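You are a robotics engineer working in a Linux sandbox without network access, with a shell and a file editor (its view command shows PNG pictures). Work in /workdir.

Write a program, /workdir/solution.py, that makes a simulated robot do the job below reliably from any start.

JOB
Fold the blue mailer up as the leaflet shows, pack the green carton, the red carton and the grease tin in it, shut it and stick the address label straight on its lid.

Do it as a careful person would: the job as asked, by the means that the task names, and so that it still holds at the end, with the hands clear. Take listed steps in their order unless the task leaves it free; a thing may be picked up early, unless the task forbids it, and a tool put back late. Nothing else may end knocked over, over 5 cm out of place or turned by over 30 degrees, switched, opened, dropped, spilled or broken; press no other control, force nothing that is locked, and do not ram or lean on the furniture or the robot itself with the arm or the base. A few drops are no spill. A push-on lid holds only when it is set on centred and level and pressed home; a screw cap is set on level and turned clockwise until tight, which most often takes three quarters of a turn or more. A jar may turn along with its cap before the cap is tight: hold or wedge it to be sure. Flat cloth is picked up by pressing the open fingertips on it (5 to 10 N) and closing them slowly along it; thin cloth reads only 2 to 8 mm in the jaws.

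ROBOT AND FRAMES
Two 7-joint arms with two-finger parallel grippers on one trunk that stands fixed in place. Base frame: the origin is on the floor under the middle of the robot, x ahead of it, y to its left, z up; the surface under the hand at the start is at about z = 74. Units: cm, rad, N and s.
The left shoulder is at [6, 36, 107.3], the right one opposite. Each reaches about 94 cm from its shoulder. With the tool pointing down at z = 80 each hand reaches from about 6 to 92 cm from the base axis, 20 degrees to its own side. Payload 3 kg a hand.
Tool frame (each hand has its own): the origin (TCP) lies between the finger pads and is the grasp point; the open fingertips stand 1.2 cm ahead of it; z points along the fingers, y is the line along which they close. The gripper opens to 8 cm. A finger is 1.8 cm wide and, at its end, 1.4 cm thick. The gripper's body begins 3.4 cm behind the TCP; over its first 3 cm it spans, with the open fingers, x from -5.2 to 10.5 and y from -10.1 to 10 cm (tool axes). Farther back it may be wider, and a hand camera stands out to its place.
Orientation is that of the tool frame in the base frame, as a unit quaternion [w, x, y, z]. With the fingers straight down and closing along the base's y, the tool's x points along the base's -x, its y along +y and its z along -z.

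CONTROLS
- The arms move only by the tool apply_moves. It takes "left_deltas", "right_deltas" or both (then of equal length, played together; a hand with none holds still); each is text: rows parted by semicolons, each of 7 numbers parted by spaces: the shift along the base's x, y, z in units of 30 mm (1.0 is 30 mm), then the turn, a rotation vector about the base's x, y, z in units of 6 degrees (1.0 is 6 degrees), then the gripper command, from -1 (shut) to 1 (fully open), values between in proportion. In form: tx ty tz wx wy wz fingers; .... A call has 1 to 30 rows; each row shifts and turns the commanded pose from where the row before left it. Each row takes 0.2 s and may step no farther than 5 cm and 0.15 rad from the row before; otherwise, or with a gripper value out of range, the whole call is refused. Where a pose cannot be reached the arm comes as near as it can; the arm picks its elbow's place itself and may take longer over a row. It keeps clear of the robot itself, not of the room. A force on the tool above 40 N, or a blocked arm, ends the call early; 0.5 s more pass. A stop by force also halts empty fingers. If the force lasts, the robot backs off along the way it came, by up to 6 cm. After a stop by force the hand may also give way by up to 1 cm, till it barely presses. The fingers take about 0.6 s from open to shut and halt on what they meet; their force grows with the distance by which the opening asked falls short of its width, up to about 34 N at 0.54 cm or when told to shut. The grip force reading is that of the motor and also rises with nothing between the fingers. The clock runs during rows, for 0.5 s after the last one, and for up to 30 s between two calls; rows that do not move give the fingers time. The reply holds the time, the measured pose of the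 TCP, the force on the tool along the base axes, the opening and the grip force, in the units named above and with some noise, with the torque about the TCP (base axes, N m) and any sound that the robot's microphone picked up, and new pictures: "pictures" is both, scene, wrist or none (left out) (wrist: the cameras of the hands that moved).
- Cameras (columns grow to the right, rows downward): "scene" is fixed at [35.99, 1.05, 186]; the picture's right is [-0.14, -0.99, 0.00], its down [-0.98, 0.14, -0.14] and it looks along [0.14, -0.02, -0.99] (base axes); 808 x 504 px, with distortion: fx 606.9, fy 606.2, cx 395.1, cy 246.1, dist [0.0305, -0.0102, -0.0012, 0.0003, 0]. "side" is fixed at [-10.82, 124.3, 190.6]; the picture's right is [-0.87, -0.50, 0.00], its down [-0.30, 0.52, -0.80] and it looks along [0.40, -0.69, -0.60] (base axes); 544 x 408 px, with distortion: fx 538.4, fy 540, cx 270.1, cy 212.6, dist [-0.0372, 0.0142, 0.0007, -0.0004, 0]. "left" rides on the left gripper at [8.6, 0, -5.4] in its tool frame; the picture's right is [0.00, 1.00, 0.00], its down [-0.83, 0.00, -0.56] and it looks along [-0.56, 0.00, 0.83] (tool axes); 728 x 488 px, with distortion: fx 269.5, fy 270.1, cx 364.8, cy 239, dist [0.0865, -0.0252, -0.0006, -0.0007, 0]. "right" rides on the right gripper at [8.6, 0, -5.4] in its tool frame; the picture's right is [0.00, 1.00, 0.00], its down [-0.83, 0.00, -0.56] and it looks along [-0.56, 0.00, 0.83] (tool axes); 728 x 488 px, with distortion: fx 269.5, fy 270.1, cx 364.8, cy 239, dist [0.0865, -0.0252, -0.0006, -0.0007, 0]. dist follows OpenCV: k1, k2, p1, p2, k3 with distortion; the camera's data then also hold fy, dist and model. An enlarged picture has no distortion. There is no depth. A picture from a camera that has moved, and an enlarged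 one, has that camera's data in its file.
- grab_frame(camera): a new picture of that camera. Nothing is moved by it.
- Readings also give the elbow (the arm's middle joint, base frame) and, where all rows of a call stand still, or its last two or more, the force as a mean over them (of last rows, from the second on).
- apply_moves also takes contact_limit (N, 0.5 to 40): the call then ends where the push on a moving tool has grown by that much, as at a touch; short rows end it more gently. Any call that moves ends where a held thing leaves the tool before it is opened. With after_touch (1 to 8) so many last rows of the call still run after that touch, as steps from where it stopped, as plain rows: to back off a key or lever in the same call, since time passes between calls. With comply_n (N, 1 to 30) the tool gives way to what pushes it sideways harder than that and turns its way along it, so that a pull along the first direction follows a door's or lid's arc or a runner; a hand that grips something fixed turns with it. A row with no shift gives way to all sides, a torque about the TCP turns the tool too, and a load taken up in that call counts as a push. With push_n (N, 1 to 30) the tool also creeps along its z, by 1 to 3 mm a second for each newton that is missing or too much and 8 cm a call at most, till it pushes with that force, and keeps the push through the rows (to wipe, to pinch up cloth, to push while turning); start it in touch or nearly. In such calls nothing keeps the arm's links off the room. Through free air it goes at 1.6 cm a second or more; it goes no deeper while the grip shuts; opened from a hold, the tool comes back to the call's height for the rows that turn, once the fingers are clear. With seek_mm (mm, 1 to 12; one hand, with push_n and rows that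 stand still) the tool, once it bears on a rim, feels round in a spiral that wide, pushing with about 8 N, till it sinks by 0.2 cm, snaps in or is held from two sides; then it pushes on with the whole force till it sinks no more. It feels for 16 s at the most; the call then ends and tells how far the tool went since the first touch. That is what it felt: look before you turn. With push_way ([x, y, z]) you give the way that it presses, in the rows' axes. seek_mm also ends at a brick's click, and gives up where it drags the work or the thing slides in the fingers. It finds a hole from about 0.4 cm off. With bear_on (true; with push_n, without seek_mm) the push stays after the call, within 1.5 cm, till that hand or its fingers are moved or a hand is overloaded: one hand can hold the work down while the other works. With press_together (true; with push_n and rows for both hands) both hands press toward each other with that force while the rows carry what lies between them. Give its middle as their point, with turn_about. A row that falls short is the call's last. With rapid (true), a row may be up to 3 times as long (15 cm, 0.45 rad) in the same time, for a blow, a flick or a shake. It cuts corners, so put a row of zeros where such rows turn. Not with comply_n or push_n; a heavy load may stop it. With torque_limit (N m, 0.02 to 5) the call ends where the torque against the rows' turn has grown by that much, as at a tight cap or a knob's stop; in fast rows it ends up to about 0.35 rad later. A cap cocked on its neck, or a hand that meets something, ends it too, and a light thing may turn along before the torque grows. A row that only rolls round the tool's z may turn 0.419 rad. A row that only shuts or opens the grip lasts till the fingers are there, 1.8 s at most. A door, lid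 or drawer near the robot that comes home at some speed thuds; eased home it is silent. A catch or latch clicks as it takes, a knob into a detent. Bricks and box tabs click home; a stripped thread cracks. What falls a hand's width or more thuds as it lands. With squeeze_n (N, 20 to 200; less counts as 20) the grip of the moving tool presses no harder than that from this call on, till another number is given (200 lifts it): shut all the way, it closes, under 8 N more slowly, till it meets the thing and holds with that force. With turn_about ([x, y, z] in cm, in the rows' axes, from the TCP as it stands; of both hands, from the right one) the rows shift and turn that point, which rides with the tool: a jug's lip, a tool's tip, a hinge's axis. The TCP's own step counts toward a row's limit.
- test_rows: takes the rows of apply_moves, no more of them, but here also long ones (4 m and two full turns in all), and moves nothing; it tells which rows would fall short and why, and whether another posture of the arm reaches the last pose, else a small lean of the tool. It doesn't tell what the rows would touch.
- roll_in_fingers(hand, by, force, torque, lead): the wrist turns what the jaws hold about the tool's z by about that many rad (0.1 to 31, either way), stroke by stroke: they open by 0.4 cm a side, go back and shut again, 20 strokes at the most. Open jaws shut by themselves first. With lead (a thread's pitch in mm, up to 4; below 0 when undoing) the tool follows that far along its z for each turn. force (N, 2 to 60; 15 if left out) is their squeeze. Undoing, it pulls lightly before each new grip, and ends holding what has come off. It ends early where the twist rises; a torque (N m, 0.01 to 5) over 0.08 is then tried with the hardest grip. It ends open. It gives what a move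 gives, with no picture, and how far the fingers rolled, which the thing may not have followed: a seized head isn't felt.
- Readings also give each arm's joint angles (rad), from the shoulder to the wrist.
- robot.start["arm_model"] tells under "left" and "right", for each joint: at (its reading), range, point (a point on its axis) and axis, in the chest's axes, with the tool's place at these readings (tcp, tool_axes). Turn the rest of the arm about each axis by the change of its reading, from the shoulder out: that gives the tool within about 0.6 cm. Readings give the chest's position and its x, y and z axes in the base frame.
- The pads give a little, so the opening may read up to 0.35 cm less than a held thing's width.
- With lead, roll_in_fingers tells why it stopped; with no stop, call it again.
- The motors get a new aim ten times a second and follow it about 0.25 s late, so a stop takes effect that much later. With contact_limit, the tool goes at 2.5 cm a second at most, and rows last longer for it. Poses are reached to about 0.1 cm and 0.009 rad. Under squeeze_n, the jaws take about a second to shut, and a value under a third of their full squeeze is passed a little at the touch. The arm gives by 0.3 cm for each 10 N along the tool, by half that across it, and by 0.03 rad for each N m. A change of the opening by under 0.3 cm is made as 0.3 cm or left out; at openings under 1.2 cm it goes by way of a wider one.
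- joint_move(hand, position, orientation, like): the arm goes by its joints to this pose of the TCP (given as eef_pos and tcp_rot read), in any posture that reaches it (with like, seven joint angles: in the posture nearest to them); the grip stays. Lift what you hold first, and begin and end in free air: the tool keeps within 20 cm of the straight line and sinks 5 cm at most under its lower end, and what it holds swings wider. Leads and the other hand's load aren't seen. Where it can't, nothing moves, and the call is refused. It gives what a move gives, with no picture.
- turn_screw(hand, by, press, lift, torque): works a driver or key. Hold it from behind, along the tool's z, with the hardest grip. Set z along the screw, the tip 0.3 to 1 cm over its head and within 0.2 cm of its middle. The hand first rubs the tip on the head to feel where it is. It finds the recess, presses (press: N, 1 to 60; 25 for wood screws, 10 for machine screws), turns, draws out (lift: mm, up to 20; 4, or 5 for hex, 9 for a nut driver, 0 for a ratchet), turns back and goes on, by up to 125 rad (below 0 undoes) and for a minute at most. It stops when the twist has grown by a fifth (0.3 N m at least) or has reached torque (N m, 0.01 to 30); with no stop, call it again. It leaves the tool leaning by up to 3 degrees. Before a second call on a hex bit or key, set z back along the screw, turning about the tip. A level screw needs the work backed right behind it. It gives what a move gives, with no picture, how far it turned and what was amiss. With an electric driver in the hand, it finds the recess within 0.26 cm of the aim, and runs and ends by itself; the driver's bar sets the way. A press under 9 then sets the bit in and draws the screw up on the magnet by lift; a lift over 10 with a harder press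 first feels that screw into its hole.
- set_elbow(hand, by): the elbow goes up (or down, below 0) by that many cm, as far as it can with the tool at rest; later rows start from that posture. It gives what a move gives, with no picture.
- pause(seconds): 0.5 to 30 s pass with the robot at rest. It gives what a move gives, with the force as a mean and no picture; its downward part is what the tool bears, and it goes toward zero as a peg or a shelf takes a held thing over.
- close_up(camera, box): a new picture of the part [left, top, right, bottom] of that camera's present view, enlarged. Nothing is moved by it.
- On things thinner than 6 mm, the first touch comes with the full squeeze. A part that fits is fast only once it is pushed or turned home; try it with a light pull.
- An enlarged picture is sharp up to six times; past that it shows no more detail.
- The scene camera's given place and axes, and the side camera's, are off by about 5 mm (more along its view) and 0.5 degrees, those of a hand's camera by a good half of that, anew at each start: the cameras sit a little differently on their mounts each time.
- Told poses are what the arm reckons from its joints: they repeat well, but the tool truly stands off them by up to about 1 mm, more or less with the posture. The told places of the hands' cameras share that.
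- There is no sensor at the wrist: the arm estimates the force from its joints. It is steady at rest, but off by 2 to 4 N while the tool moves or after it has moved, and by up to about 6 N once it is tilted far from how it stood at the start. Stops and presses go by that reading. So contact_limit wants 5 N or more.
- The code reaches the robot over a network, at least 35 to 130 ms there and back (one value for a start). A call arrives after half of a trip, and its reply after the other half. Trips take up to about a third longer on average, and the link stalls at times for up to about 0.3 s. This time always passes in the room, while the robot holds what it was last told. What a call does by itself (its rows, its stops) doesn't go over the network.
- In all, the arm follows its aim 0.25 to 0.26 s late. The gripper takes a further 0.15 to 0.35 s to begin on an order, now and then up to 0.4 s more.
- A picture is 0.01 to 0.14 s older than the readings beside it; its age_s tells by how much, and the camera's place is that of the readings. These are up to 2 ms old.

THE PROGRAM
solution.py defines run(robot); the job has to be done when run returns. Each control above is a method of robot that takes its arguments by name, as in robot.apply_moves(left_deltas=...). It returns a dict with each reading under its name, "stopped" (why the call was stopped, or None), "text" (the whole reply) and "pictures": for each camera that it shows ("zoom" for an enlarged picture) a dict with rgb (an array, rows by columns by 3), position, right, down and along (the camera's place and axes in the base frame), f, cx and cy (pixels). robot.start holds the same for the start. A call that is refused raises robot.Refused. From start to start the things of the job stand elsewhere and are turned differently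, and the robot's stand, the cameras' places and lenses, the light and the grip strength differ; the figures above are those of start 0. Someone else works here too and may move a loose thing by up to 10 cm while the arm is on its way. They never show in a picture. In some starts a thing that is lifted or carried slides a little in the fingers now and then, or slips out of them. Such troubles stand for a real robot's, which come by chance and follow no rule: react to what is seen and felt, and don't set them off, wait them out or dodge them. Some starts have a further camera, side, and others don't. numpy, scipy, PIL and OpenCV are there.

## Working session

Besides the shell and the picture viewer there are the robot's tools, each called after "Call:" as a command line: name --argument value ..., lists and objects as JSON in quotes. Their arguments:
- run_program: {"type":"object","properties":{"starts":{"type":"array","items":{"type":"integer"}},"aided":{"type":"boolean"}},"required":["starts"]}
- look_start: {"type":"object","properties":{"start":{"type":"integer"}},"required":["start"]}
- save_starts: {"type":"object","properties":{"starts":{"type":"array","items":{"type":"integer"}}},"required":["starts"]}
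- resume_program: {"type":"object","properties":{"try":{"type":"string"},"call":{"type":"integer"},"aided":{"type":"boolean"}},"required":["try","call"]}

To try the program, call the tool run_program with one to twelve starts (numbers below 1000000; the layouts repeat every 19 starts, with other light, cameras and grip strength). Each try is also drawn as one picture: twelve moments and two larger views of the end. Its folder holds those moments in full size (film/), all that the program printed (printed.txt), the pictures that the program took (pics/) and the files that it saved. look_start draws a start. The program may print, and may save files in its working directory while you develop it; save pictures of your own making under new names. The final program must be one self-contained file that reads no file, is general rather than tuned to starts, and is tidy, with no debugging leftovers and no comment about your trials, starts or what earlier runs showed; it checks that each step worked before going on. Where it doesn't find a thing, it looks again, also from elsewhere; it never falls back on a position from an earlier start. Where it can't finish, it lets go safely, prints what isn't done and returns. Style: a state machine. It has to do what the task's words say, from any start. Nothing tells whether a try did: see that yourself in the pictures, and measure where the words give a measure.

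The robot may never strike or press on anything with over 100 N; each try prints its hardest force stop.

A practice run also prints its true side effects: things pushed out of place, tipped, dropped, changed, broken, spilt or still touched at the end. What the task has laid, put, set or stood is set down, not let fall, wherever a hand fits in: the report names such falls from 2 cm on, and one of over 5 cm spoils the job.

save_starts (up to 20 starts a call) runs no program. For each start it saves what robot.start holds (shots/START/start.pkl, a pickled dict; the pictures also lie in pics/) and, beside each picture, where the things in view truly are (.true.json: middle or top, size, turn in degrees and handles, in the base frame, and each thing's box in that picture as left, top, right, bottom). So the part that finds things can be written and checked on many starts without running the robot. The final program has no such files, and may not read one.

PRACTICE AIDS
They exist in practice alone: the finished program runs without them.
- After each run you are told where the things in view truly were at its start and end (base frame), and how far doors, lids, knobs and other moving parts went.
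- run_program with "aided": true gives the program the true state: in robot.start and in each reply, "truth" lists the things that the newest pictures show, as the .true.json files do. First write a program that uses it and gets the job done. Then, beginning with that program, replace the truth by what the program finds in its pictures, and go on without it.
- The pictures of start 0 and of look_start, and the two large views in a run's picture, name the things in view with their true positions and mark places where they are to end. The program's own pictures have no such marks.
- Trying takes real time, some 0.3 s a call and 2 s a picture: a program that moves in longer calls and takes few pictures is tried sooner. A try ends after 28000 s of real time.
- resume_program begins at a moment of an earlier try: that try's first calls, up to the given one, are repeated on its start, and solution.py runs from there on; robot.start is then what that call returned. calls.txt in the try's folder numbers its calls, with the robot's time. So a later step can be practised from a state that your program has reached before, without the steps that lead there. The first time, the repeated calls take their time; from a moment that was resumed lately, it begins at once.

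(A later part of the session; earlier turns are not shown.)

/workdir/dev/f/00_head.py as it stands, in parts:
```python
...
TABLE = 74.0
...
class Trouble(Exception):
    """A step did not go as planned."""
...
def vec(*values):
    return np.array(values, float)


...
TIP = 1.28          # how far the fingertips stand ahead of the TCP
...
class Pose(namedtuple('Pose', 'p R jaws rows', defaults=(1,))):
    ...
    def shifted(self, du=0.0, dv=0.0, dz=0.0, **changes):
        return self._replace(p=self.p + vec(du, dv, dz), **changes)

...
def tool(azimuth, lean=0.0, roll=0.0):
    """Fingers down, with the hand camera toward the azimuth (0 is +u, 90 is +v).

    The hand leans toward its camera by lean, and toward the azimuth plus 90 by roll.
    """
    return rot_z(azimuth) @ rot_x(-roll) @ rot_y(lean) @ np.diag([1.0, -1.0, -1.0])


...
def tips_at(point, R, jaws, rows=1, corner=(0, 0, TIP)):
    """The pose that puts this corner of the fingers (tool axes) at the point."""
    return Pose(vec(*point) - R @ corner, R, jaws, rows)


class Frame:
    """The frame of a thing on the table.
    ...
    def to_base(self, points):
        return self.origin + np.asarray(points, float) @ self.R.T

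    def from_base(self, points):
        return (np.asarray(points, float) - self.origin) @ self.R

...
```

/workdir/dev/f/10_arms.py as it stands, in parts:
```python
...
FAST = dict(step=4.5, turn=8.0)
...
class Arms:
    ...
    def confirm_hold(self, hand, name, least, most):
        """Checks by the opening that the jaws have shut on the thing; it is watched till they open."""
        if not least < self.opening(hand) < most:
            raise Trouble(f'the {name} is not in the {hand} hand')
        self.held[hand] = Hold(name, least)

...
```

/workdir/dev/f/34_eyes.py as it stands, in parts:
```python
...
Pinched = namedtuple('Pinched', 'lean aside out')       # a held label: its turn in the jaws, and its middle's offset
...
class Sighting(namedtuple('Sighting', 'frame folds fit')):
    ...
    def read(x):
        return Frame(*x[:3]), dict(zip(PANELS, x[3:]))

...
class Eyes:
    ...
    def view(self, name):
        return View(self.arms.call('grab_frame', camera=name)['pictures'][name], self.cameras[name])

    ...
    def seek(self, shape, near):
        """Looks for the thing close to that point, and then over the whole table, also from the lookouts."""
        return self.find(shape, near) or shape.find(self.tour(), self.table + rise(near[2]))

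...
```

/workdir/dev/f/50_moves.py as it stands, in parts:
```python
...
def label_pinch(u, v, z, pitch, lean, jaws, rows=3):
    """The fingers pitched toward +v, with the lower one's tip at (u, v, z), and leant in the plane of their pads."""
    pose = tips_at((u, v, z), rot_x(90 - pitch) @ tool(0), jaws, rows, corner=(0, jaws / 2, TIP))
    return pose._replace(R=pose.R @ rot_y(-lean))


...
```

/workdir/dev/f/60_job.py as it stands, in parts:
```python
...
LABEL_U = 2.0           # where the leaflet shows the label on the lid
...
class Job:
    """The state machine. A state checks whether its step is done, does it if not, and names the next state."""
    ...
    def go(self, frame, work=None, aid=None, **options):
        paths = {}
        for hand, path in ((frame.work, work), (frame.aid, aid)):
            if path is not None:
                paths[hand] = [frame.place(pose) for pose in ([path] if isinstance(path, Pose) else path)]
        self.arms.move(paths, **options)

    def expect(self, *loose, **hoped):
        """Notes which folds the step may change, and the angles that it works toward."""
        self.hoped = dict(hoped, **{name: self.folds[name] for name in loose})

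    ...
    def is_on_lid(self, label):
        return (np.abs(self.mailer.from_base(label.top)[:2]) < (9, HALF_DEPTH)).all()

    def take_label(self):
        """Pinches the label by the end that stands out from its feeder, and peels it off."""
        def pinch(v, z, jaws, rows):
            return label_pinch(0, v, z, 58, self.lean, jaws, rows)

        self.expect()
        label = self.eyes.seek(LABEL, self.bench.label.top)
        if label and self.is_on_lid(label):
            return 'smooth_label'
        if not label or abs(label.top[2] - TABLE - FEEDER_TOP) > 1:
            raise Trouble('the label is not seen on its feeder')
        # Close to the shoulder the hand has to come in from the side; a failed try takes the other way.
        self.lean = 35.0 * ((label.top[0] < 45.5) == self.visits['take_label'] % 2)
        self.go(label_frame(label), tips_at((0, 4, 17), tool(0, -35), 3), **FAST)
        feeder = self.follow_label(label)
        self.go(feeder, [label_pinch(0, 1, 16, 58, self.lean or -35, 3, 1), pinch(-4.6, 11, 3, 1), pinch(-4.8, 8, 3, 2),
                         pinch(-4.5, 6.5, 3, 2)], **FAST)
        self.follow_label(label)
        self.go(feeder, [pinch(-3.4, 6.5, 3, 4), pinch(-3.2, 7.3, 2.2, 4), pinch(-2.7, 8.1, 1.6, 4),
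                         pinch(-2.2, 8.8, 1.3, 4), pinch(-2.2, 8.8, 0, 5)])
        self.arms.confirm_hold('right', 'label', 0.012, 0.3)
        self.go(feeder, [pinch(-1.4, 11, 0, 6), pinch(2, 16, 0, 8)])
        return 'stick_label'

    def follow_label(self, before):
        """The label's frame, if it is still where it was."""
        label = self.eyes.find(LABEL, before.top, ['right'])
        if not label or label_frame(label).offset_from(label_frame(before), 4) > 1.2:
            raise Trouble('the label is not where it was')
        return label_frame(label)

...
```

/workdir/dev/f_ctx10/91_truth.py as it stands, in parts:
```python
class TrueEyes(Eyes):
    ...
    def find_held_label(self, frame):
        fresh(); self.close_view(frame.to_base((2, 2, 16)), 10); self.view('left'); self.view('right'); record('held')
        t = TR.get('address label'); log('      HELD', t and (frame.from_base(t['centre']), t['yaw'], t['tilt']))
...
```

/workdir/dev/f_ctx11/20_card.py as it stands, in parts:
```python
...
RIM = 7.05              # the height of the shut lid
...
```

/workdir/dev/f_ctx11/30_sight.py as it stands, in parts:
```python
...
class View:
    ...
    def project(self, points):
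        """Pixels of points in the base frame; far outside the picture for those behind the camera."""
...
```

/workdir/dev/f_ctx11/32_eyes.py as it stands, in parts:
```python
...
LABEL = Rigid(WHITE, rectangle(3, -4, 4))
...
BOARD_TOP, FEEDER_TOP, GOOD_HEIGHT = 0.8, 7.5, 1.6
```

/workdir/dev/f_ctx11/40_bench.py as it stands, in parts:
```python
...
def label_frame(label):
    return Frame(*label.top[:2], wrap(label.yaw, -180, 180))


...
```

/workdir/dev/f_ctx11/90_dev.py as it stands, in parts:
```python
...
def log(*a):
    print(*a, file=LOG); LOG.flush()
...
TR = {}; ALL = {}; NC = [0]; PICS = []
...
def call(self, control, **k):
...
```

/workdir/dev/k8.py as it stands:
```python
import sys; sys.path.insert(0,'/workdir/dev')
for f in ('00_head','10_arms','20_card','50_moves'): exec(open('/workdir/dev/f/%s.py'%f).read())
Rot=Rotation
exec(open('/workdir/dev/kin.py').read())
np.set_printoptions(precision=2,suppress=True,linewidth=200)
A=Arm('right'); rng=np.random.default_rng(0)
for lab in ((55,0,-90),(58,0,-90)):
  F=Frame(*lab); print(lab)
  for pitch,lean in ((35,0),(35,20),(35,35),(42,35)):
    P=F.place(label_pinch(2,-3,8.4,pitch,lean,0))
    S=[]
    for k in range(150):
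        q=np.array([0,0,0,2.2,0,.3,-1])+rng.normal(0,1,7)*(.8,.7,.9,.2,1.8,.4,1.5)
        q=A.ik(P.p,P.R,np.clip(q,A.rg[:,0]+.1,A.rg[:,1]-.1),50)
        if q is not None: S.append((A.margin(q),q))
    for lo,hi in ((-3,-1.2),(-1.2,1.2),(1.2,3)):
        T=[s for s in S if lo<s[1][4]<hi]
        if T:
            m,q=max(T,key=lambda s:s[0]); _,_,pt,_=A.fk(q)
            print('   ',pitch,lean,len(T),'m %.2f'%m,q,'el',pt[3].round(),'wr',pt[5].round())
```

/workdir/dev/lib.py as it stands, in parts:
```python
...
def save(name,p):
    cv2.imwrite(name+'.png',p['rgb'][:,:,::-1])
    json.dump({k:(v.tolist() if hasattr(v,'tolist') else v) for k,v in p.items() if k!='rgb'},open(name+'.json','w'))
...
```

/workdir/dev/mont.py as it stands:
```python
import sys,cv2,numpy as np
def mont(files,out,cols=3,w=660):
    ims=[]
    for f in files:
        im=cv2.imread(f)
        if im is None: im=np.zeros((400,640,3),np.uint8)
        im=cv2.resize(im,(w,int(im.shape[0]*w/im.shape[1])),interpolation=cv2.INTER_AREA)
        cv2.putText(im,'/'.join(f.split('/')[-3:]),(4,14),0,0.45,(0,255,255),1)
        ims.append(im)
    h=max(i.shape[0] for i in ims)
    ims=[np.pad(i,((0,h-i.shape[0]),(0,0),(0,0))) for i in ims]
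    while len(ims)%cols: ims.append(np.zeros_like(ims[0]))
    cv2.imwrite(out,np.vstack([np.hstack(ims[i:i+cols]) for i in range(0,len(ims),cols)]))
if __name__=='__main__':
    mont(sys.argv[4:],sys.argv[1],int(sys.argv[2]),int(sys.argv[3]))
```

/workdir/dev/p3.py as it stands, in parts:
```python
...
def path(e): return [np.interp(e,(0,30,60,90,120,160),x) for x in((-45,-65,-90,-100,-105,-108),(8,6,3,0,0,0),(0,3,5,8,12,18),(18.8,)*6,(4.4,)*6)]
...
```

```bash
cd /workdir && python3 - <<'EOF'
import sys; sys.path.insert(0,'dev')
from ed import sub
s=open('dev/f/60_job.py').read()
a=s.index("    def take_label(self):"); b=s.index("    def follow_label(")
s=s[:a]+'''    def take_label(self):
        """Bends up the end of the label that stands out from its feeder, pinches it and peels the label off."""
        def pinch(v, z, jaws, rows):
            return label_pinch(0, v, z, 71, self.lean, jaws, rows)

        self.expect()
        label = self.eyes.seek(LABEL, self.bench.label.top)
        if label and self.is_on_lid(label):
            return 'smooth_label'
        if not label or abs(label.top[2] - TABLE - FEEDER_TOP) > 1:
            raise Trouble('the label is not seen on its feeder')
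        self.lean = np.interp(label.top[0], (39, 46), (12, 0))          # near the shoulder, from the side
        self.go(label_frame(label), tips_at((0, 4, 17), tool(0, -35), 4.6), **FAST)
        feeder = self.follow_label(label)
        self.go(feeder, [label_pinch(0, 1, 16, 71, 25 if self.lean else -35, 4.6, 1), pinch(-4.6, 11, 4.6, 1),
                         pinch(-4.8, 8, 4.6, 2), pinch(-4.5, 6.5, 4.6, 2)], **FAST)
        self.follow_label(label)
        self.go(feeder, [pinch(-3.8, 6.5, 4.6, 4), pinch(-3.35, 7.3, 4, 4), pinch(-2.7, 8.2, 2.6, 5),
                         pinch(-2, 9, 1.3, 5), pinch(-2, 9, 0, 5)])
        self.arms.confirm_hold('right', 'label', 0.012, 0.3)
        self.go(feeder, [pinch(-1.2, 11.2, 0, 6), pinch(2, 16, 0, 8)])
        return 'stick_label'

'''+s[b:]
open('dev/f/60_job.py','w').write(s)
EOF
cat > dev/f/x3.py <<'EOF'
_sv = Job.survey
def _s(self):
    _sv(self); return 'take_label'
Job.survey = _s
def _st(self):
    from PIL import Image
    F = Frame(56, 0, -90); held = Pinched(self.lean, 0, 0)
    pin = tips_at((LABEL_U, 2.8, RIM), tool(90, 30), 2.4, corner=(0.85, 0, TIP))
    self.go(F, [label_pinch(2, -3, 18, 58, self.lean, 0, 1), label_pinch(2, -3, 15, 35, self.lean, 0, 1)], **FAST)
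    self.go(F, label_pinch(2, -0.9, 12.5, 35, self.lean, 0), [tips_at((-12, 8, 22), tool(135), 2.4), pin.shifted(0, 2.7, 7)])
    self.eyes.find_held_label('right', 'left', held)
    self.go(F, label_pinch(2, -6, 8.6, 35, self.lean, 0))
    log('RES', vec(*self.arms.now['right_joint angles']))
    self.to_do = []; raise Halt
Job.stick_label = _st
PATIENCE = 2
EOF
dev/mk.sh 90_dev.py 91_truth.py x3.py
```

```text
(no output)
```

Call:
run_program --starts '[20,22,26,30]' --aided true

```text
start 20: the program ran to its end; ended at 38 s after 24 calls; force stops 0; side effects: order label is still touched; picture: runs/100_start20/film.png
truly, at the start (base frame, cm): blue mailer middle [43.3, -1.0, 74.1], turned -92.0 degrees; green carton middle [49.1, 29.9, 75.6], turned -87.0 degrees; blue mailer inside top [43.7, -1.0, 74.3], turned -92.0 degrees; red carton middle [41.3, 29.6, 75.6], turned -87.0 degrees; grease tin middle [33.7, 29.2, 75.6], turned -87.0 degrees; address label middle [39.4, -39.8, 81.5], turned -73.0 degrees; blue mailer left inner wall middle [44.2, 19.8, 74.1], turned to 0.0 degrees (shut 90.0, open 0.0); order board middle [41.1, 29.6, 74.4], turned -87.0 degrees; blue mailer left wall top middle [44.0, 16.0, 74.1], turned to 0.0 degrees (shut 90.0, open 0.0); blue mailer left outer wall middle [43.9, 12.3, 74.1], turned to -0.0 degrees (shut 90.0, open 0.0); blue mailer left back ear middle [52.8, 10.6, 74.1], turned to 0.0 degrees (shut 90.0, open 0.0); blue mailer left lid wing middle [61.8, 9.5, 74.1], turned to 0.0 degrees (shut 90.0, open 0.0); blue mailer right lid wing middle [60.9, -13.0, 74.1], turned to 0.0 degrees (shut 90.0, open 0.0); blue mailer left front ear middle [34.9, 11.3, 74.1], turned to -0.0 degrees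 (shut 90.0, open 0.0); blue mailer right back ear middle [51.8, -13.4, 74.1], turned to 0.0 degrees (shut 90.0, open 0.0); blue mailer lid middle [61.3, -1.8, 74.1], turned to -0.0 degrees (shut 90.0, open 0.0)
truly, at the end (base frame, cm): blue mailer middle [43.3, -1.0, 74.1], turned -92.0 degrees; green carton middle [49.1, 29.9, 75.6], turned -87.0 degrees; blue mailer inside top [43.7, -1.0, 74.3], turned -92.0 degrees; red carton middle [41.3, 29.6, 75.6], turned -87.0 degrees; grease tin middle [33.7, 29.2, 75.6], turned -87.0 degrees; address label middle [51.5, -2.1, 81.3], turned -91.0 degrees; blue mailer back wall middle [52.4, -1.4, 74.1], turned to -0.0 degrees (shut 90.0, open 0.0); blue mailer right back ear middle [51.8, -13.4, 74.1], turned to 0.0 degrees (shut 90.0, open 0.0); blue mailer lid middle [61.3, -1.8, 74.1], turned to -0.0 degrees (shut 90.0, open 0.0); blue mailer left back ear middle [52.8, 10.6, 74.1], turned to 0.0 degrees (shut 90.0, open 0.0); blue mailer right outer wall middle [42.8, -14.3, 74.1], turned to -0.0 degrees (shut 90.0, open 0.0); blue mailer front wall middle [34.3, -0.6, 74.1], turned to 0.0 degrees (shut 90.0, open 0.0); blue mailer tuck flap middle [69.9, -2.2, 74.1], turned to -0.0 degrees (shut 90.0, open 0.0); blue mailer left outer wall middle [43.9, 12.3, 74.1], turned to -0.0 degrees (shut 90.0, open 0.0); blue mailer right lid wing middle [60.9, -13.0, 74.1], turned to 0.0 degrees (shut 90.0, open 0.0); blue mailer left lid wing middle [61.8, 9.5, 74.1], turned to 0.0 degrees (shut 90.0, open 0.0)
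truly, parts that move: blue mailer left inner wall turns from 90 (shut) to 0 (open) degrees: 0 at the start, 0 to 0 on the way, 0 at the end; blue mailer left wall top turns from 90 (shut) to 0 (open) degrees: 0 at the start, 0 to 0 on the way, 0 at the end; blue mailer left outer wall turns from 90 (shut) to 0 (open) degrees: -0 at the start, -0 to -0 on the way, -0 at the end; blue mailer left back ear turns from 90 (shut) to 0 (open) degrees: 0 at the start, 0 to 0 on the way, 0 at the end; blue mailer left lid wing turns from 90 (shut) to 0 (open) degrees: 0 at the start, 0 to 0 on the way, 0 at the end; blue mailer right lid wing turns from 90 (shut) to 0 (open) degrees: 0 at the start, 0 to 0 on the way, 0 at the end; blue mailer left front ear turns from 90 (shut) to 0 (open) degrees: -0 at the start, -0 to -0 on the way, -0 at the end; blue mailer right back ear turns from 90 (shut) to 0 (open) degrees: 0 at the start, 0 to 0 on the way, 0 at the end

start 22: the program ran to its end; ended at 55 s after 46 calls; force stops 0; side effects: none; picture: runs/100_start22/film.png
truly, at the start (base frame, cm): blue mailer middle [35.5, 7.5, 74.1], turned -100.0 degrees; green carton middle [50.4, 41.0, 75.6], turned -81.0 degrees; blue mailer inside top [35.9, 7.5, 74.3], turned -100.0 degrees; red carton middle [42.7, 39.8, 75.6], turned -81.0 degrees; grease tin middle [35.2, 38.7, 75.6], turned -81.0 degrees; address label middle [45.2, -31.0, 81.5], turned -99.0 degrees; order board middle [42.5, 39.8, 74.4], turned -81.0 degrees; blue mailer right lid wing middle [51.3, -6.7, 74.1], turned to 0.0 degrees (shut 90.0, open 0.0); blue mailer lid middle [53.3, 4.4, 74.1], turned to -0.0 degrees (shut 90.0, open 0.0); blue mailer tuck flap middle [61.8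, 2.8, 74.1], turned to -0.0 degrees (shut 90.0, open 0.0); blue mailer right back ear middle [42.3, -5.9, 74.1], turned to 0.0 degrees (shut 90.0, open 0.0); blue mailer left inner wall middle [39.2, 28.0, 74.1], turned to 0.0 degrees (shut 90.0, open 0.0); blue mailer back wall middle [44.5, 5.9, 74.1], turned to -0.0 degrees (shut 90.0, open 0.0); blue mailer left wall top middle [38.6, 24.4, 74.1], turned to 0.0 degrees (shut 90.0, open 0.0); blue mailer left lid wing middle [55.3, 15.4, 74.1], turned to 0.0 degrees (shut 90.0, open 0.0); orange towel middle [59.8, 61.0, 75.9], its own corners [[56.8, 56.2, 74.3], [51.2, 64.6, 74.3], [54.7, 65.9, 78.0], [72.1, 52.5, 74.3]], 36% lying open
truly, at the end (base frame, cm): blue mailer middle [35.5, 7.5, 74.1], turned -100.0 degrees; green carton middle [50.4, 41.0, 75.6], turned -81.0 degrees; blue mailer inside top [35.9, 7.5, 74.3], turned -100.0 degrees; red carton middle [42.7, 39.8, 75.6], turned -81.0 degrees; grease tin middle [35.2, 38.7, 75.6], turned -81.0 degrees; address label middle [48.4, -31.4, 81.6], turned -99.0 degrees; label feeder middle [50.3, -31.7, 77.7], turned -99.0 degrees; teal swim shirt middle [63.7, -52.9, 77.2], its own corners (two of the hem, then the upper outer ends) [[71.6, -52.5, 74.1], [64.4, -53.3, 74.1], [58.8, -43.1, 74.1], [69.2, -60.6, 74.1]], the middle of its top edge [55.3, -50.7, 74.5], 21% lying open; order board middle [42.5, 39.8, 74.4], turned -81.0 degrees; orange towel middle [59.8, 61.0, 75.9], its own corners [[56.8, 56.2, 74.3], [51.2, 64.6, 74.3], [54.7, 65.9, 78.0], [72.1, 52.5, 74.3]], 36% lying open; blue mailer left inner wall middle [39.2, 28.0, 74.1], turned to 0.0 degrees (shut 90.0, open 0.0); blue mailer left lid wing middle [55.3, 15.4, 74.1], turned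 to 0.0 degrees (shut 90.0, open 0.0); blue mailer left back ear middle [46.5, 17.8, 74.1], turned to 0.0 degrees (shut 90.0, open 0.0); blue mailer left wall top middle [38.6, 24.4, 74.1], turned to 0.0 degrees (shut 90.0, open 0.0); blue mailer left outer wall middle [37.9, 20.6, 74.1], turned to -0.0 degrees (shut 90.0, open 0.0)
truly, parts that move: blue mailer right lid wing turns from 90 (shut) to 0 (open) degrees: 0 at the start, 0 to 0 on the way, 0 at the end; blue mailer lid turns from 90 (shut) to 0 (open) degrees: -0 at the start, -0 to -0 on the way, -0 at the end; blue mailer tuck flap turns from 90 (shut) to 0 (open) degrees: -0 at the start, -0 to -0 on the way, -0 at the end; blue mailer right back ear turns from 90 (shut) to 0 (open) degrees: 0 at the start, 0 to 0 on the way, 0 at the end; blue mailer left inner wall turns from 90 (shut) to 0 (open) degrees: 0 at the start, 0 to 0 on the way, 0 at the end; blue mailer back wall turns from 90 (shut) to 0 (open) degrees: -0 at the start, -0 to -0 on the way, -0 at the end; blue mailer left wall top turns from 90 (shut) to 0 (open) degrees: 0 at the start, 0 to 0 on the way, 0 at the end; blue mailer left lid wing turns from 90 (shut) to 0 (open) degrees: 0 at the start, 0 to 0 on the way, 0 at the end
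take_label: the label is not in the right hand
take_label: the label is not in the right hand
Not done: fold the mailer, pack the green carton, pack the red carton, pack the grease tin, shut the lid, stick the label

start 26: the program ran to its end; ended at 63 s after 48 calls; force stops 0; side effects: none; picture: runs/100_start26/film.png
truly, at the start (base frame, cm): blue mailer middle [51.0, 11.7, 74.1], turned -63.0 degrees; green carton middle [58.7, 44.0, 75.6], turned 79.0 degrees; blue mailer inside top [51.3, 11.9, 74.3], turned -63.0 degrees; red carton middle [66.3, 42.6, 75.6], turned 79.0 degrees; grease tin middle [73.8, 41.2, 75.6], turned 79.0 degrees; address label middle [49.0, -30.3, 81.5], turned -67.0 degrees; blue mailer right front ear middle [48.3, -3.1, 74.1], turned to -0.0 degrees (shut 90.0, open 0.0); blue mailer right wall top middle [58.6, -3.6, 74.1], turned to 0.0 degrees (shut 90.0, open 0.0); blue mailer right outer wall middle [56.9, -0.2, 74.1], turned to -0.0 degrees (shut 90.0, open 0.0); blue mailer right inner wall middle [60.3, -6.9, 74.1], turned to 0.0 degrees (shut 90.0, open 0.0); blue mailer right back ear middle [64.4, 4.9, 74.1], turned to 0.0 degrees (shut 90.0, open 0.0); blue mailer front wall middle [42.9, 7.6, 74.1], turned to 0.0 degrees (shut 90.0, open 0.0); label feeder middle [52.9, -28.7, 77.7], turned -67.0 degrees; blue mailer back wall middle [59.1, 15.8, 74.1], turned to -0.0 degrees (shut 90.0, open 0.0); blue mailer right lid wing middle [72.1, 9.7, 74.1], turned to 0.0 degrees (shut 90.0, open 0.0); blue mailer left back ear middle [53.6, 26.4, 74.1], turned to 0.0 degrees (shut 90.0, open 0.0)
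truly, at the end (base frame, cm): blue mailer middle [51.0, 11.7, 74.1], turned -63.0 degrees; green carton middle [58.7, 44.0, 75.6], turned 79.0 degrees; blue mailer inside top [51.3, 11.9, 74.3], turned -63.0 degrees; red carton middle [66.3, 42.6, 75.6], turned 79.0 degrees; grease tin middle [73.8, 41.2, 75.6], turned 79.0 degrees; address label middle [51.0, -29.4, 81.5], turned -68.0 degrees; label feeder middle [53.0, -28.7, 77.7], turned -67.0 degrees; order board middle [66.5, 42.5, 74.4], turned 79.0 degrees; blue mailer left lid wing middle [62.1, 29.8, 74.1], turned to 0.0 degrees (shut 90.0, open 0.0); blue mailer left back ear middle [53.6, 26.4, 74.1], turned to 0.0 degrees (shut 90.0, open 0.0); teal swim shirt middle [73.7, -52.9, 77.2], its own corners (two of the hem, then the upper outer ends) [[81.6, -52.4, 74.1], [74.4, -53.3, 74.1], [68.8, -43.1, 74.1], [79.2, -60.6, 74.1]], the middle of its top edge [65.3, -50.7, 74.5], 21% lying open; blue mailer left inner wall middle [41.7, 30.3, 74.1], turned to 0.0 degrees (shut 90.0, open 0.0); blue mailer left wall top middle [43.4, 27.0, 74.1], turned to 0.0 degrees (shut 90.0, open 0.0); blue mailer left outer wall middle [45.0, 23.6, 74.1], turned to -0.0 degrees (shut 90.0, open 0.0); blue mailer lid middle [67.1, 19.7, 74.1], turned to -0.0 degrees (shut 90.0, open 0.0); blue mailer tuck flap middle [74.8, 23.6, 74.1], turned to -0.0 degrees (shut 90.0, open 0.0)
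truly, parts that move: blue mailer right front ear turns from 90 (shut) to 0 (open) degrees: -0 at the start, -0 to -0 on the way, -0 at the end; blue mailer right wall top turns from 90 (shut) to 0 (open) degrees: 0 at the start, 0 to 0 on the way, 0 at the end; blue mailer right outer wall turns from 90 (shut) to 0 (open) degrees: -0 at the start, -0 to -0 on the way, -0 at the end; blue mailer right inner wall turns from 90 (shut) to 0 (open) degrees: 0 at the start, 0 to 0 on the way, 0 at the end; blue mailer right back ear turns from 90 (shut) to 0 (open) degrees: 0 at the start, 0 to 0 on the way, 0 at the end; blue mailer front wall turns from 90 (shut) to 0 (open) degrees: 0 at the start, 0 to 0 on the way, 0 at the end; blue mailer back wall turns from 90 (shut) to 0 (open) degrees: -0 at the start, -0 to -0 on the way, -0 at the end; blue mailer right lid wing turns from 90 (shut) to 0 (open) degrees: 0 at the start, 0 to 0 on the way, 0 at the end
take_label: the label is not in the right hand
take_label: the label is not in the right hand
Not done: fold the mailer, pack the green carton, pack the red carton, pack the grease tin, shut the lid, stick the label

start 30: the program ran to its end; ended at 56 s after 47 calls; force stops 0; side effects: none; picture: runs/100_start30/film.png
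truly, at the start (base frame, cm): blue mailer middle [38.0, 4.2, 74.1], turned -73.0 degrees; green carton middle [48.3, 34.0, 75.6], turned -94.0 degrees; blue mailer inside top [38.4, 4.3, 74.3], turned -73.0 degrees; red carton middle [40.5, 34.6, 75.6], turned -94.0 degrees; grease tin middle [32.9, 35.2, 75.6], turned -94.0 degrees; address label middle [47.3, -32.6, 81.5], turned -116.0 degrees; blue mailer right back ear middle [50.2, -4.6, 74.1], turned to 0.0 degrees (shut 90.0, open 0.0); blue mailer right outer wall middle [42.0, -8.5, 74.1], turned to -0.0 degrees (shut 90.0, open 0.0); blue mailer right wall top middle [43.1, -12.2, 74.1], turned to 0.0 degrees (shut 90.0, open 0.0); blue mailer right inner wall middle [44.2, -15.7, 74.1], turned to 0.0 degrees (shut 90.0, open 0.0); blue mailer right lid wing middle [58.6, -1.2, 74.1], turned to 0.0 degrees (shut 90.0, open 0.0); blue mailer back wall middle [46.7, 6.9, 74.1], turned to -0.0 degrees (shut 90.0, open 0.0); blue mailer right front ear middle [33.0, -10.0, 74.1], turned to -0.0 degrees (shut 90.0, open 0.0); blue mailer lid middle [55.3, 9.5, 74.1], turned to -0.0 degrees (shut 90.0, open 0.0); blue mailer front wall middle [29.4, 1.5, 74.1], turned to 0.0 degrees (shut 90.0, open 0.0); order board middle [40.3, 34.6, 74.4], turned -94.0 degrees
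truly, at the end (base frame, cm): blue mailer middle [38.0, 4.2, 74.1], turned -73.0 degrees; green carton middle [48.3, 34.0, 75.6], turned -94.0 degrees; blue mailer inside top [38.4, 4.3, 74.3], turned -73.0 degrees; red carton middle [40.5, 34.6, 75.6], turned -94.0 degrees; grease tin middle [32.9, 35.2, 75.6], turned -94.0 degrees; address label middle [51.9, -34.8, 81.5], turned -114.0 degrees; label feeder middle [52.0, -34.8, 77.7], turned -115.0 degrees; orange towel middle [59.8, 56.0, 75.9], its own corners [[56.8, 51.2, 74.3], [51.2, 59.6, 74.3], [54.7, 60.9, 78.0], [72.1, 47.5, 74.3]], 36% lying open; teal swim shirt middle [63.7, -57.9, 77.2], its own corners (two of the hem, then the upper outer ends) [[71.6, -57.5, 74.1], [64.4, -58.3, 74.1], [58.8, -48.1, 74.1], [69.2, -65.6, 74.1]], the middle of its top edge [55.3, -55.7, 74.5], 21% lying open; order board middle [40.3, 34.6, 74.4], turned -94.0 degrees; blue mailer left lid wing middle [51.9, 20.3, 74.1], turned to 0.0 degrees (shut 90.0, open 0.0); blue mailer left back ear middle [43.0, 18.3, 74.1], turned to 0.0 degrees (shut 90.0, open 0.0); blue mailer right inner wall middle [44.2, -15.7, 74.1], turned to 0.0 degrees (shut 90.0, open 0.0); blue mailer tuck flap middle [63.5, 12.1, 74.1], turned to -0.0 degrees (shut 90.0, open 0.0); blue mailer lid middle [55.3, 9.5, 74.1], turned to -0.0 degrees (shut 90.0, open 0.0); blue mailer left inner wall middle [31.8, 24.0, 74.1], turned to 0.0 degrees (shut 90.0, open 0.0)
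truly, parts that move: blue mailer right back ear turns from 90 (shut) to 0 (open) degrees: 0 at the start, 0 to 0 on the way, 0 at the end; blue mailer right outer wall turns from 90 (shut) to 0 (open) degrees: -0 at the start, -0 to -0 on the way, -0 at the end; blue mailer right wall top turns from 90 (shut) to 0 (open) degrees: 0 at the start, 0 to 0 on the way, 0 at the end; blue mailer right inner wall turns from 90 (shut) to 0 (open) degrees: 0 at the start, 0 to 0 on the way, 0 at the end; blue mailer right lid wing turns from 90 (shut) to 0 (open) degrees: 0 at the start, 0 to 0 on the way, 0 at the end; blue mailer back wall turns from 90 (shut) to 0 (open) degrees: -0 at the start, -0 to -0 on the way, -0 at the end; blue mailer right front ear turns from 90 (shut) to 0 (open) degrees: -0 at the start, -0 to -0 on the way, -0 at the end; blue mailer lid turns from 90 (shut) to 0 (open) degrees: -0 at the start, -0 to -0 on the way, -0 at the end
take_label: the label is not in the right hand
take_label: the label is not in the right hand
Not done: fold the mailer, pack the green carton, pack the red carton, pack the grease tin, shut the lid, stick the label
```

```bash
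cd /workdir && cat > dev/f/x3.py <<'EOF'
_sv = Job.survey
def _s(self):
    from PIL import Image
    _sv(self)
    F = label_frame(self.bench.label)
    self.go(F, aid=tips_at((-13, -1, 10), tool(180, 45), 8), **FAST)
    def pinch(v, z, jaws, rows): return label_pinch(0, v, z, 58, 0, jaws, rows)
    self.go(F, [tips_at((0, 4, 17), tool(0, -35), 3), label_pinch(0, 1, 16, 58, -35, 3, 1), pinch(-4.6, 11, 3, 1), pinch(-4.8, 8, 3, 2), pinch(-4.5, 6.5, 3, 2)], **FAST)
    for i, w in enumerate([pinch(-3.4, 6.5, 3, 4), pinch(-3.2, 7.3, 2.2, 4), pinch(-2.7, 8.1, 1.6, 4), pinch(-2.2, 8.8, 1.3, 4), pinch(-2.2, 8.8, 0, 5), pinch(-1.4, 11, 0, 6)]):
        self.go(F, w)
        v = self.eyes.view('left'); c = v.project(F.to_base((0, 0, 8)))
        r = self.arms.call('close_up', camera='left', box=[int(c[0] - 105), int(c[1] - 70), int(c[0] + 105), int(c[1] + 70)])
        Image.fromarray(r['pictures']['zoom']['rgb']).save(f'p{i}.png')
        t = TR.get('address label'); log('L', t and (F.from_base(t['centre']), t['tilt']))
    self.to_do = []; raise Halt
Job.survey = _s
EOF
dev/mk.sh 90_dev.py 91_truth.py x3.py
```

```text
(no output)
```

Call:
run_program --starts '[26]' --aided true

```text
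start 26: the program ran to its end; ended at 566 s after 419 calls; force stops 0; side effects: none; picture: runs/101_start26/film.png
truly, at the start (base frame, cm): blue mailer middle [51.0, 11.7, 74.1], turned -63.0 degrees; green carton middle [58.7, 44.0, 75.6], turned 79.0 degrees; blue mailer inside top [51.3, 11.9, 74.3], turned -63.0 degrees; red carton middle [66.3, 42.6, 75.6], turned 79.0 degrees; grease tin middle [73.8, 41.2, 75.6], turned 79.0 degrees; address label middle [49.0, -30.3, 81.5], turned -67.0 degrees; blue mailer right front ear middle [48.3, -3.1, 74.1], turned to -0.0 degrees (shut 90.0, open 0.0); blue mailer right wall top middle [58.6, -3.6, 74.1], turned to 0.0 degrees (shut 90.0, open 0.0); blue mailer right outer wall middle [56.9, -0.2, 74.1], turned to -0.0 degrees (shut 90.0, open 0.0); blue mailer right inner wall middle [60.3, -6.9, 74.1], turned to 0.0 degrees (shut 90.0, open 0.0); blue mailer right back ear middle [64.4, 4.9, 74.1], turned to 0.0 degrees (shut 90.0, open 0.0); blue mailer front wall middle [42.9, 7.6, 74.1], turned to 0.0 degrees (shut 90.0, open 0.0); label feeder middle [52.9, -28.7, 77.7], turned -67.0 degrees; blue mailer back wall middle [59.1, 15.8, 74.1], turned to -0.0 degrees (shut 90.0, open 0.0); blue mailer right lid wing middle [72.1, 9.7, 74.1], turned to 0.0 degrees (shut 90.0, open 0.0); blue mailer left back ear middle [53.6, 26.4, 74.1], turned to 0.0 degrees (shut 90.0, open 0.0)
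truly, at the end (base frame, cm): blue mailer middle [51.0, 11.7, 74.1], turned -63.0 degrees; green carton middle [58.7, 44.0, 75.6], turned 79.0 degrees; blue mailer inside top [51.3, 11.9, 74.3], turned -63.0 degrees; red carton middle [66.3, 42.6, 75.6], turned 79.0 degrees; grease tin middle [73.8, 41.2, 75.6], turned 79.0 degrees; address label middle [49.0, -30.3, 81.5], turned -67.0 degrees; label feeder middle [52.9, -28.7, 77.7], turned -67.0 degrees; order board middle [66.5, 42.5, 74.4], turned 79.0 degrees; blue mailer left lid wing middle [62.1, 29.8, 74.1], turned to 0.0 degrees (shut 90.0, open 0.0); blue mailer left back ear middle [53.6, 26.4, 74.1], turned to 0.0 degrees (shut 90.0, open 0.0); teal swim shirt middle [73.7, -52.9, 77.2], its own corners (two of the hem, then the upper outer ends) [[81.6, -52.4, 74.1], [74.4, -53.3, 74.1], [68.8, -43.1, 74.1], [79.2, -60.6, 74.1]], the middle of its top edge [65.3, -50.7, 74.5], 21% lying open; blue mailer left inner wall middle [41.7, 30.3, 74.1], turned to 0.0 degrees (shut 90.0, open 0.0); blue mailer left wall top middle [43.4, 27.0, 74.1], turned to 0.0 degrees (shut 90.0, open 0.0); blue mailer left outer wall middle [45.0, 23.6, 74.1], turned to -0.0 degrees (shut 90.0, open 0.0); blue mailer lid middle [67.1, 19.7, 74.1], turned to -0.0 degrees (shut 90.0, open 0.0); blue mailer tuck flap middle [74.8, 23.6, 74.1], turned to -0.0 degrees (shut 90.0, open 0.0)
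truly, parts that move: blue mailer right front ear turns from 90 (shut) to 0 (open) degrees: -0 at the start, -0 to -0 on the way, -0 at the end; blue mailer right wall top turns from 90 (shut) to 0 (open) degrees: 0 at the start, 0 to 0 on the way, 0 at the end; blue mailer right outer wall turns from 90 (shut) to 0 (open) degrees: -0 at the start, -0 to -0 on the way, -0 at the end; blue mailer right inner wall turns from 90 (shut) to 0 (open) degrees: 0 at the start, 0 to 0 on the way, 0 at the end; blue mailer right back ear turns from 90 (shut) to 0 (open) degrees: 0 at the start, 0 to 0 on the way, 0 at the end; blue mailer front wall turns from 90 (shut) to 0 (open) degrees: 0 at the start, 0 to 0 on the way, 0 at the end; blue mailer back wall turns from 90 (shut) to 0 (open) degrees: -0 at the start, -0 to -0 on the way, -0 at the end; blue mailer right lid wing turns from 90 (shut) to 0 (open) degrees: 0 at the start, 0 to 0 on the way, 0 at the end
survey: a hand does not get to its aim
survey: a hand does not get to its aim
survey: a hand does not get to its aim
survey: a hand does not get to its aim
survey: a hand does not get to its aim
survey: a hand does not get to its aim
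survey: a hand does not get to its aim
survey: a hand does not get to its aim
survey: a hand does not get to its aim
survey: a hand does not get to its aim
survey: a hand does not get to its aim
survey: a hand does not get to its aim
survey: a hand does not get to its aim
survey: a hand does not get to its aim
survey: a hand does not get to its aim
Not done: fold the mailer, pack the green carton, pack the red carton, pack the grease tin, shut the lid, stick the label
```

```bash
cd /workdir && sed -i 's/tips_at((-13, -1, 10), tool(180, 45), 8)/tips_at((-26, -1, 9), tool(180, 35), 8)/; s/c\[0\] - 105/c[0] - 60/; s/c\[0\] + 105/c[0] + 60/; s/c\[1\] - 70/c[1] - 40/; s/c\[1\] + 70/c[1] + 40/' dev/f/x3.py && echo 'PATIENCE = 1' >> dev/f/x3.py && dev/mk.sh 90_dev.py 91_truth.py x3.py
```

```text
(no output)
```

Call:
run_program --starts '[24]' --aided true

```text
start 24: the program ran to its end; ended at 29 s after 29 calls; force stops 0; side effects: order label is still touched; picture: runs/102_start24/film.png
truly, at the start (base frame, cm): blue mailer middle [46.9, 9.5, 74.1], turned -95.0 degrees; green carton middle [51.8, 42.3, 75.6], turned 82.0 degrees; blue mailer inside top [47.3, 9.4, 74.3], turned -95.0 degrees; red carton middle [59.5, 41.2, 75.6], turned 82.0 degrees; grease tin middle [67.0, 40.2, 75.6], turned 82.0 degrees; address label middle [48.2, -30.2, 81.5], turned -97.0 degrees; order board middle [59.7, 41.2, 74.4], turned 82.0 degrees; blue mailer right back ear middle [54.8, -3.3, 74.1], turned to 0.0 degrees (shut 90.0, open 0.0); blue mailer right lid wing middle [63.9, -3.3, 74.1], turned to 0.0 degrees (shut 90.0, open 0.0); blue mailer left inner wall middle [48.7, 30.2, 74.1], turned to 0.0 degrees (shut 90.0, open 0.0);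 blue mailer right wall top middle [45.5, -7.6, 74.1], turned to 0.0 degrees (shut 90.0, open 0.0); blue mailer right inner wall middle [45.1, -11.3, 74.1], turned to 0.0 degrees (shut 90.0, open 0.0); blue mailer right outer wall middle [45.8, -3.8, 74.1], turned to -0.0 degrees (shut 90.0, open 0.0); blue mailer left wall top middle [48.3, 26.5, 74.1], turned to 0.0 degrees (shut 90.0, open 0.0); label feeder middle [52.5, -30.7, 77.7], turned -97.0 degrees; blue mailer left outer wall middle [48.0, 22.7, 74.1], turned to -0.0 degrees (shut 90.0, open 0.0)
truly, at the end (base frame, cm): blue mailer middle [46.9, 9.5, 74.1], turned -95.0 degrees; green carton middle [51.8, 42.3, 75.6], turned 82.0 degrees; blue mailer inside top [47.3, 9.4, 74.3], turned -95.0 degrees; red carton middle [59.5, 41.2, 75.6], turned 82.0 degrees; grease tin middle [67.0, 40.2, 75.6], turned 82.0 degrees; address label middle [49.4, -30.3, 83.7], turned -97.0 degrees; label feeder middle [52.5, -30.7, 77.7], turned -97.0 degrees; blue mailer right back ear middle [54.8, -3.3, 74.1], turned to 0.0 degrees (shut 90.0, open 0.0); blue mailer right outer wall middle [45.8, -3.8, 74.1], turned to -0.0 degrees (shut 90.0, open 0.0); blue mailer right wall top middle [45.5, -7.6, 74.1], turned to 0.0 degrees (shut 90.0, open 0.0); blue mailer right inner wall middle [45.1, -11.3, 74.1], turned to 0.0 degrees (shut 90.0, open 0.0); blue mailer right lid wing middle [63.9, -3.3, 74.1], turned to 0.0 degrees (shut 90.0, open 0.0); blue mailer right front ear middle [37.0, -1.8, 74.1], turned to -0.0 degrees (shut 90.0, open 0.0); blue mailer back wall middle [56.0, 8.7, 74.1], turned to -0.0 degrees (shut 90.0, open 0.0); blue mailer lid middle [64.9, 7.9, 74.1], turned to -0.0 degrees (shut 90.0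, open 0.0); blue mailer front wall middle [37.9, 10.2, 74.1], turned to 0.0 degrees (shut 90.0, open 0.0)
truly, parts that move: blue mailer right back ear turns from 90 (shut) to 0 (open) degrees: 0 at the start, 0 to 0 on the way, 0 at the end; blue mailer right lid wing turns from 90 (shut) to 0 (open) degrees: 0 at the start, 0 to 0 on the way, 0 at the end; blue mailer left inner wall turns from 90 (shut) to 0 (open) degrees: 0 at the start, 0 to 0 on the way, 0 at the end; blue mailer right wall top turns from 90 (shut) to 0 (open) degrees: 0 at the start, 0 to 0 on the way, 0 at the end; blue mailer right inner wall turns from 90 (shut) to 0 (open) degrees: 0 at the start, 0 to 0 on the way, 0 at the end; blue mailer right outer wall turns from 90 (shut) to 0 (open) degrees: -0 at the start, -0 to -0 on the way, -0 at the end; blue mailer left wall top turns from 90 (shut) to 0 (open) degrees: 0 at the start, 0 to 0 on the way, 0 at the end; blue mailer left outer wall turns from 90 (shut) to 0 (open) degrees: -0 at the start, -0 to -0 on the way, -0 at the end
```

```bash
cd /workdir && grep '^L \|TROUBLE' runs/102_start24/log.txt; python3 dev/mont.py v/m1.png 3 560 runs/102_start24/p?.png
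```

```text
L (array([-0.14, -0.  ,  7.5 ]), 0)
L (array([-0.15,  0.1 ,  7.9 ]), 0)
L (array([-0.07,  0.31,  8.4 ]), 0)
L (array([-0.11,  0.6 ,  8.7 ]), 0)
L (array([-0.12,  0.7 ,  8.7 ]), 0)
L (array([-0.18,  1.2 ,  9.7 ]), 31)
```

View /workdir/v/m1.png

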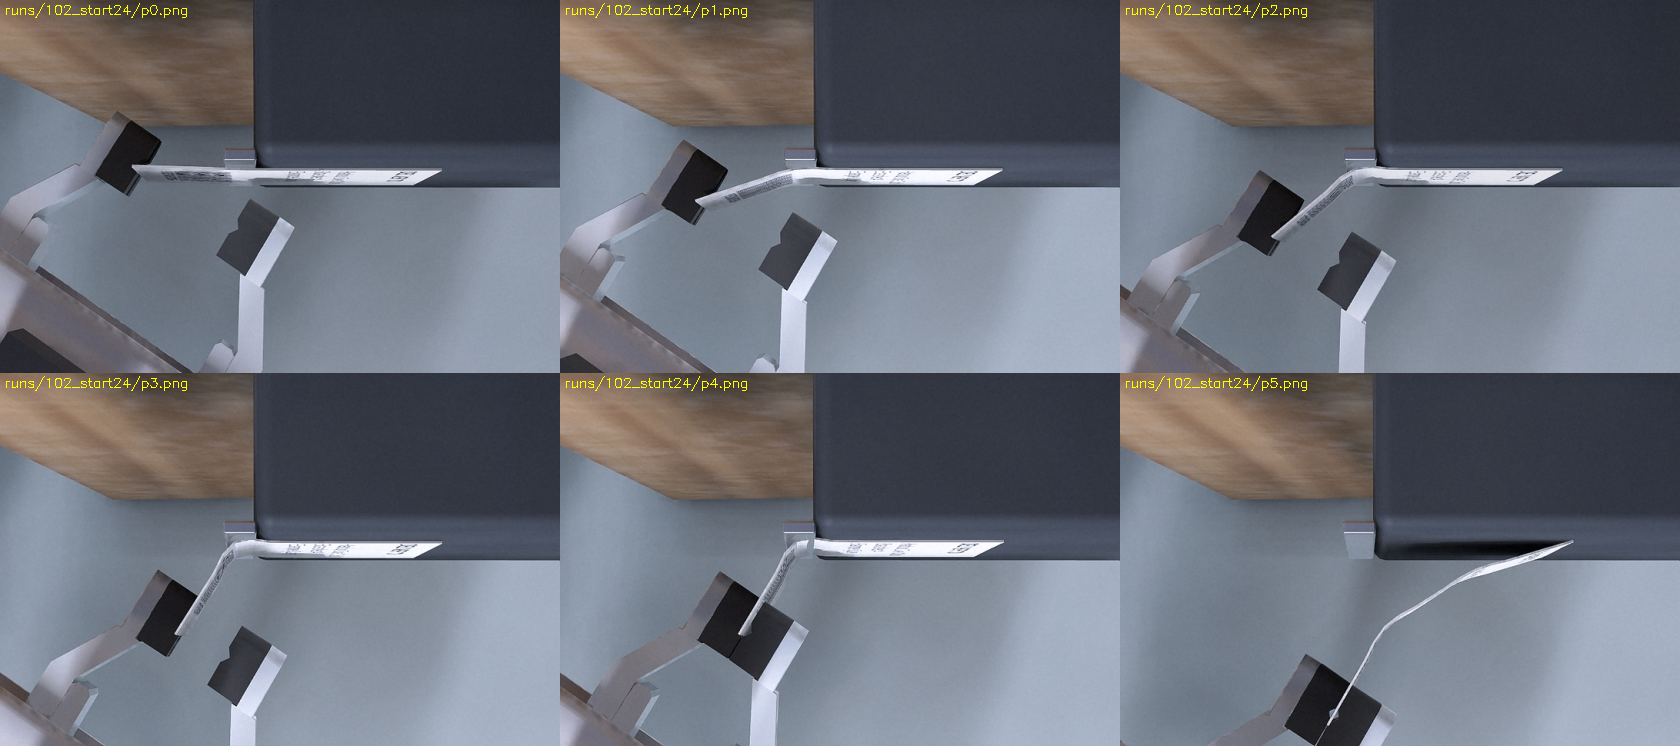

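```bash
cd /workdir && sed -i 's/for lab in ((55,0,-90),(58,0,-90))/for lab in ((55,0,-90),)/; s/for pitch,lean in .*/for pitch,lean in ((50,35),(58,35),(65,35),(50,25),(58,25),(58,0),(45,0)):/' dev/k8.py && python3 dev/k8.py
```

```text
(55, 0, -90)
    50 35 32 m 0.25 [ 2.29 -1.4  -1.94  2.3  -2.62  0.6   0.28] el [ 33. -55. 110.] wr [ 45. -21.  94.]
    50 35 34 m 0.27 [ 1.83  0.87 -1.09  2.35  2.59  0.76 -3.02] el [  6.  -8. 125.] wr [ 36.  -7. 100.]
    58 35 27 m 0.41 [-0.73  1.16  1.13  2.23 -2.45  0.4   0.43] el [ 34. -51. 117.] wr [ 48. -20.  96.]
    58 35 46 m 0.49 [ 1.63  0.67 -0.94  2.3   2.38  0.65 -2.98] el [ 11. -12. 129.] wr [ 39.  -7. 101.]
    65 35 24 m 0.63 [-0.68  1.1   1.08  2.2  -2.21  0.29  0.33] el [ 34. -49. 118.] wr [ 49. -21.  96.]
    65 35 24 m 0.12 [-0.22  0.71  0.79  2.46  0.02 -0.45 -1.45] el [ 32. -36. 127.] wr [ 37. -15.  95.]
    65 35 52 m 0.69 [ 1.37  0.53 -0.7   2.26  2.17  0.53 -2.9 ] el [ 15. -16. 131.] wr [ 40.  -7. 102.]
    50 25 40 m 0.36 [-0.74  1.19  1.2   2.33 -2.5   0.73  0.42] el [ 34. -51. 116.] wr [ 44. -18.  97.]
    50 25 28 m 0.36 [-1.09 -1.22  1.94  2.33  2.5   0.71 -2.58] el [ -1.  -5. 115.] wr [33. -4. 97.]
    58 25 47 m 0.58 [-0.66  1.03  1.13  2.27 -2.29  0.54  0.44] el [ 33. -48. 120.] wr [ 46. -18.  99.]
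    58 25 45 m 0.58 [-1.23 -0.97  2.    2.29  2.28  0.64 -2.59] el [  4.  -7. 122.] wr [ 36.  -4. 100.]
    58 0 42 m 0.81 [ 0.25  0.44  0.38  2.23 -1.59  0.44  0.46] el [ 25. -28. 133.] wr [ 44. -10. 103.]
    58 0 30 m 0.61 [ 1.29  0.52 -0.71  2.28 -1.11  0.03  0.26] el [ 17. -17. 132.] wr [ 42. -11. 102.]
    58 0 37 m 0.74 [-1.23 -0.98  2.12  2.23  1.46  0.26 -1.75] el [  3.  -7. 121.] wr [33. -0. 96.]
    45 0 56 m 0.82 [ 1.24  0.49 -0.58  2.21 -1.87  0.28  1.02] el [ 17. -18. 132.] wr [ 42.  -7. 103.]
    45 0 14 m 0.30 [-1.34 -0.91  2.08  2.44 -0.23 -0.27 -0.19] el [  7.  -8. 123.] wr [ 35. -11.  97.]
    45 0 33 m 0.62 [-1.21 -1.09  2.18  2.16  1.9   0.04 -2.05] el [  2.  -5. 118.] wr [31.  2. 92.]
```

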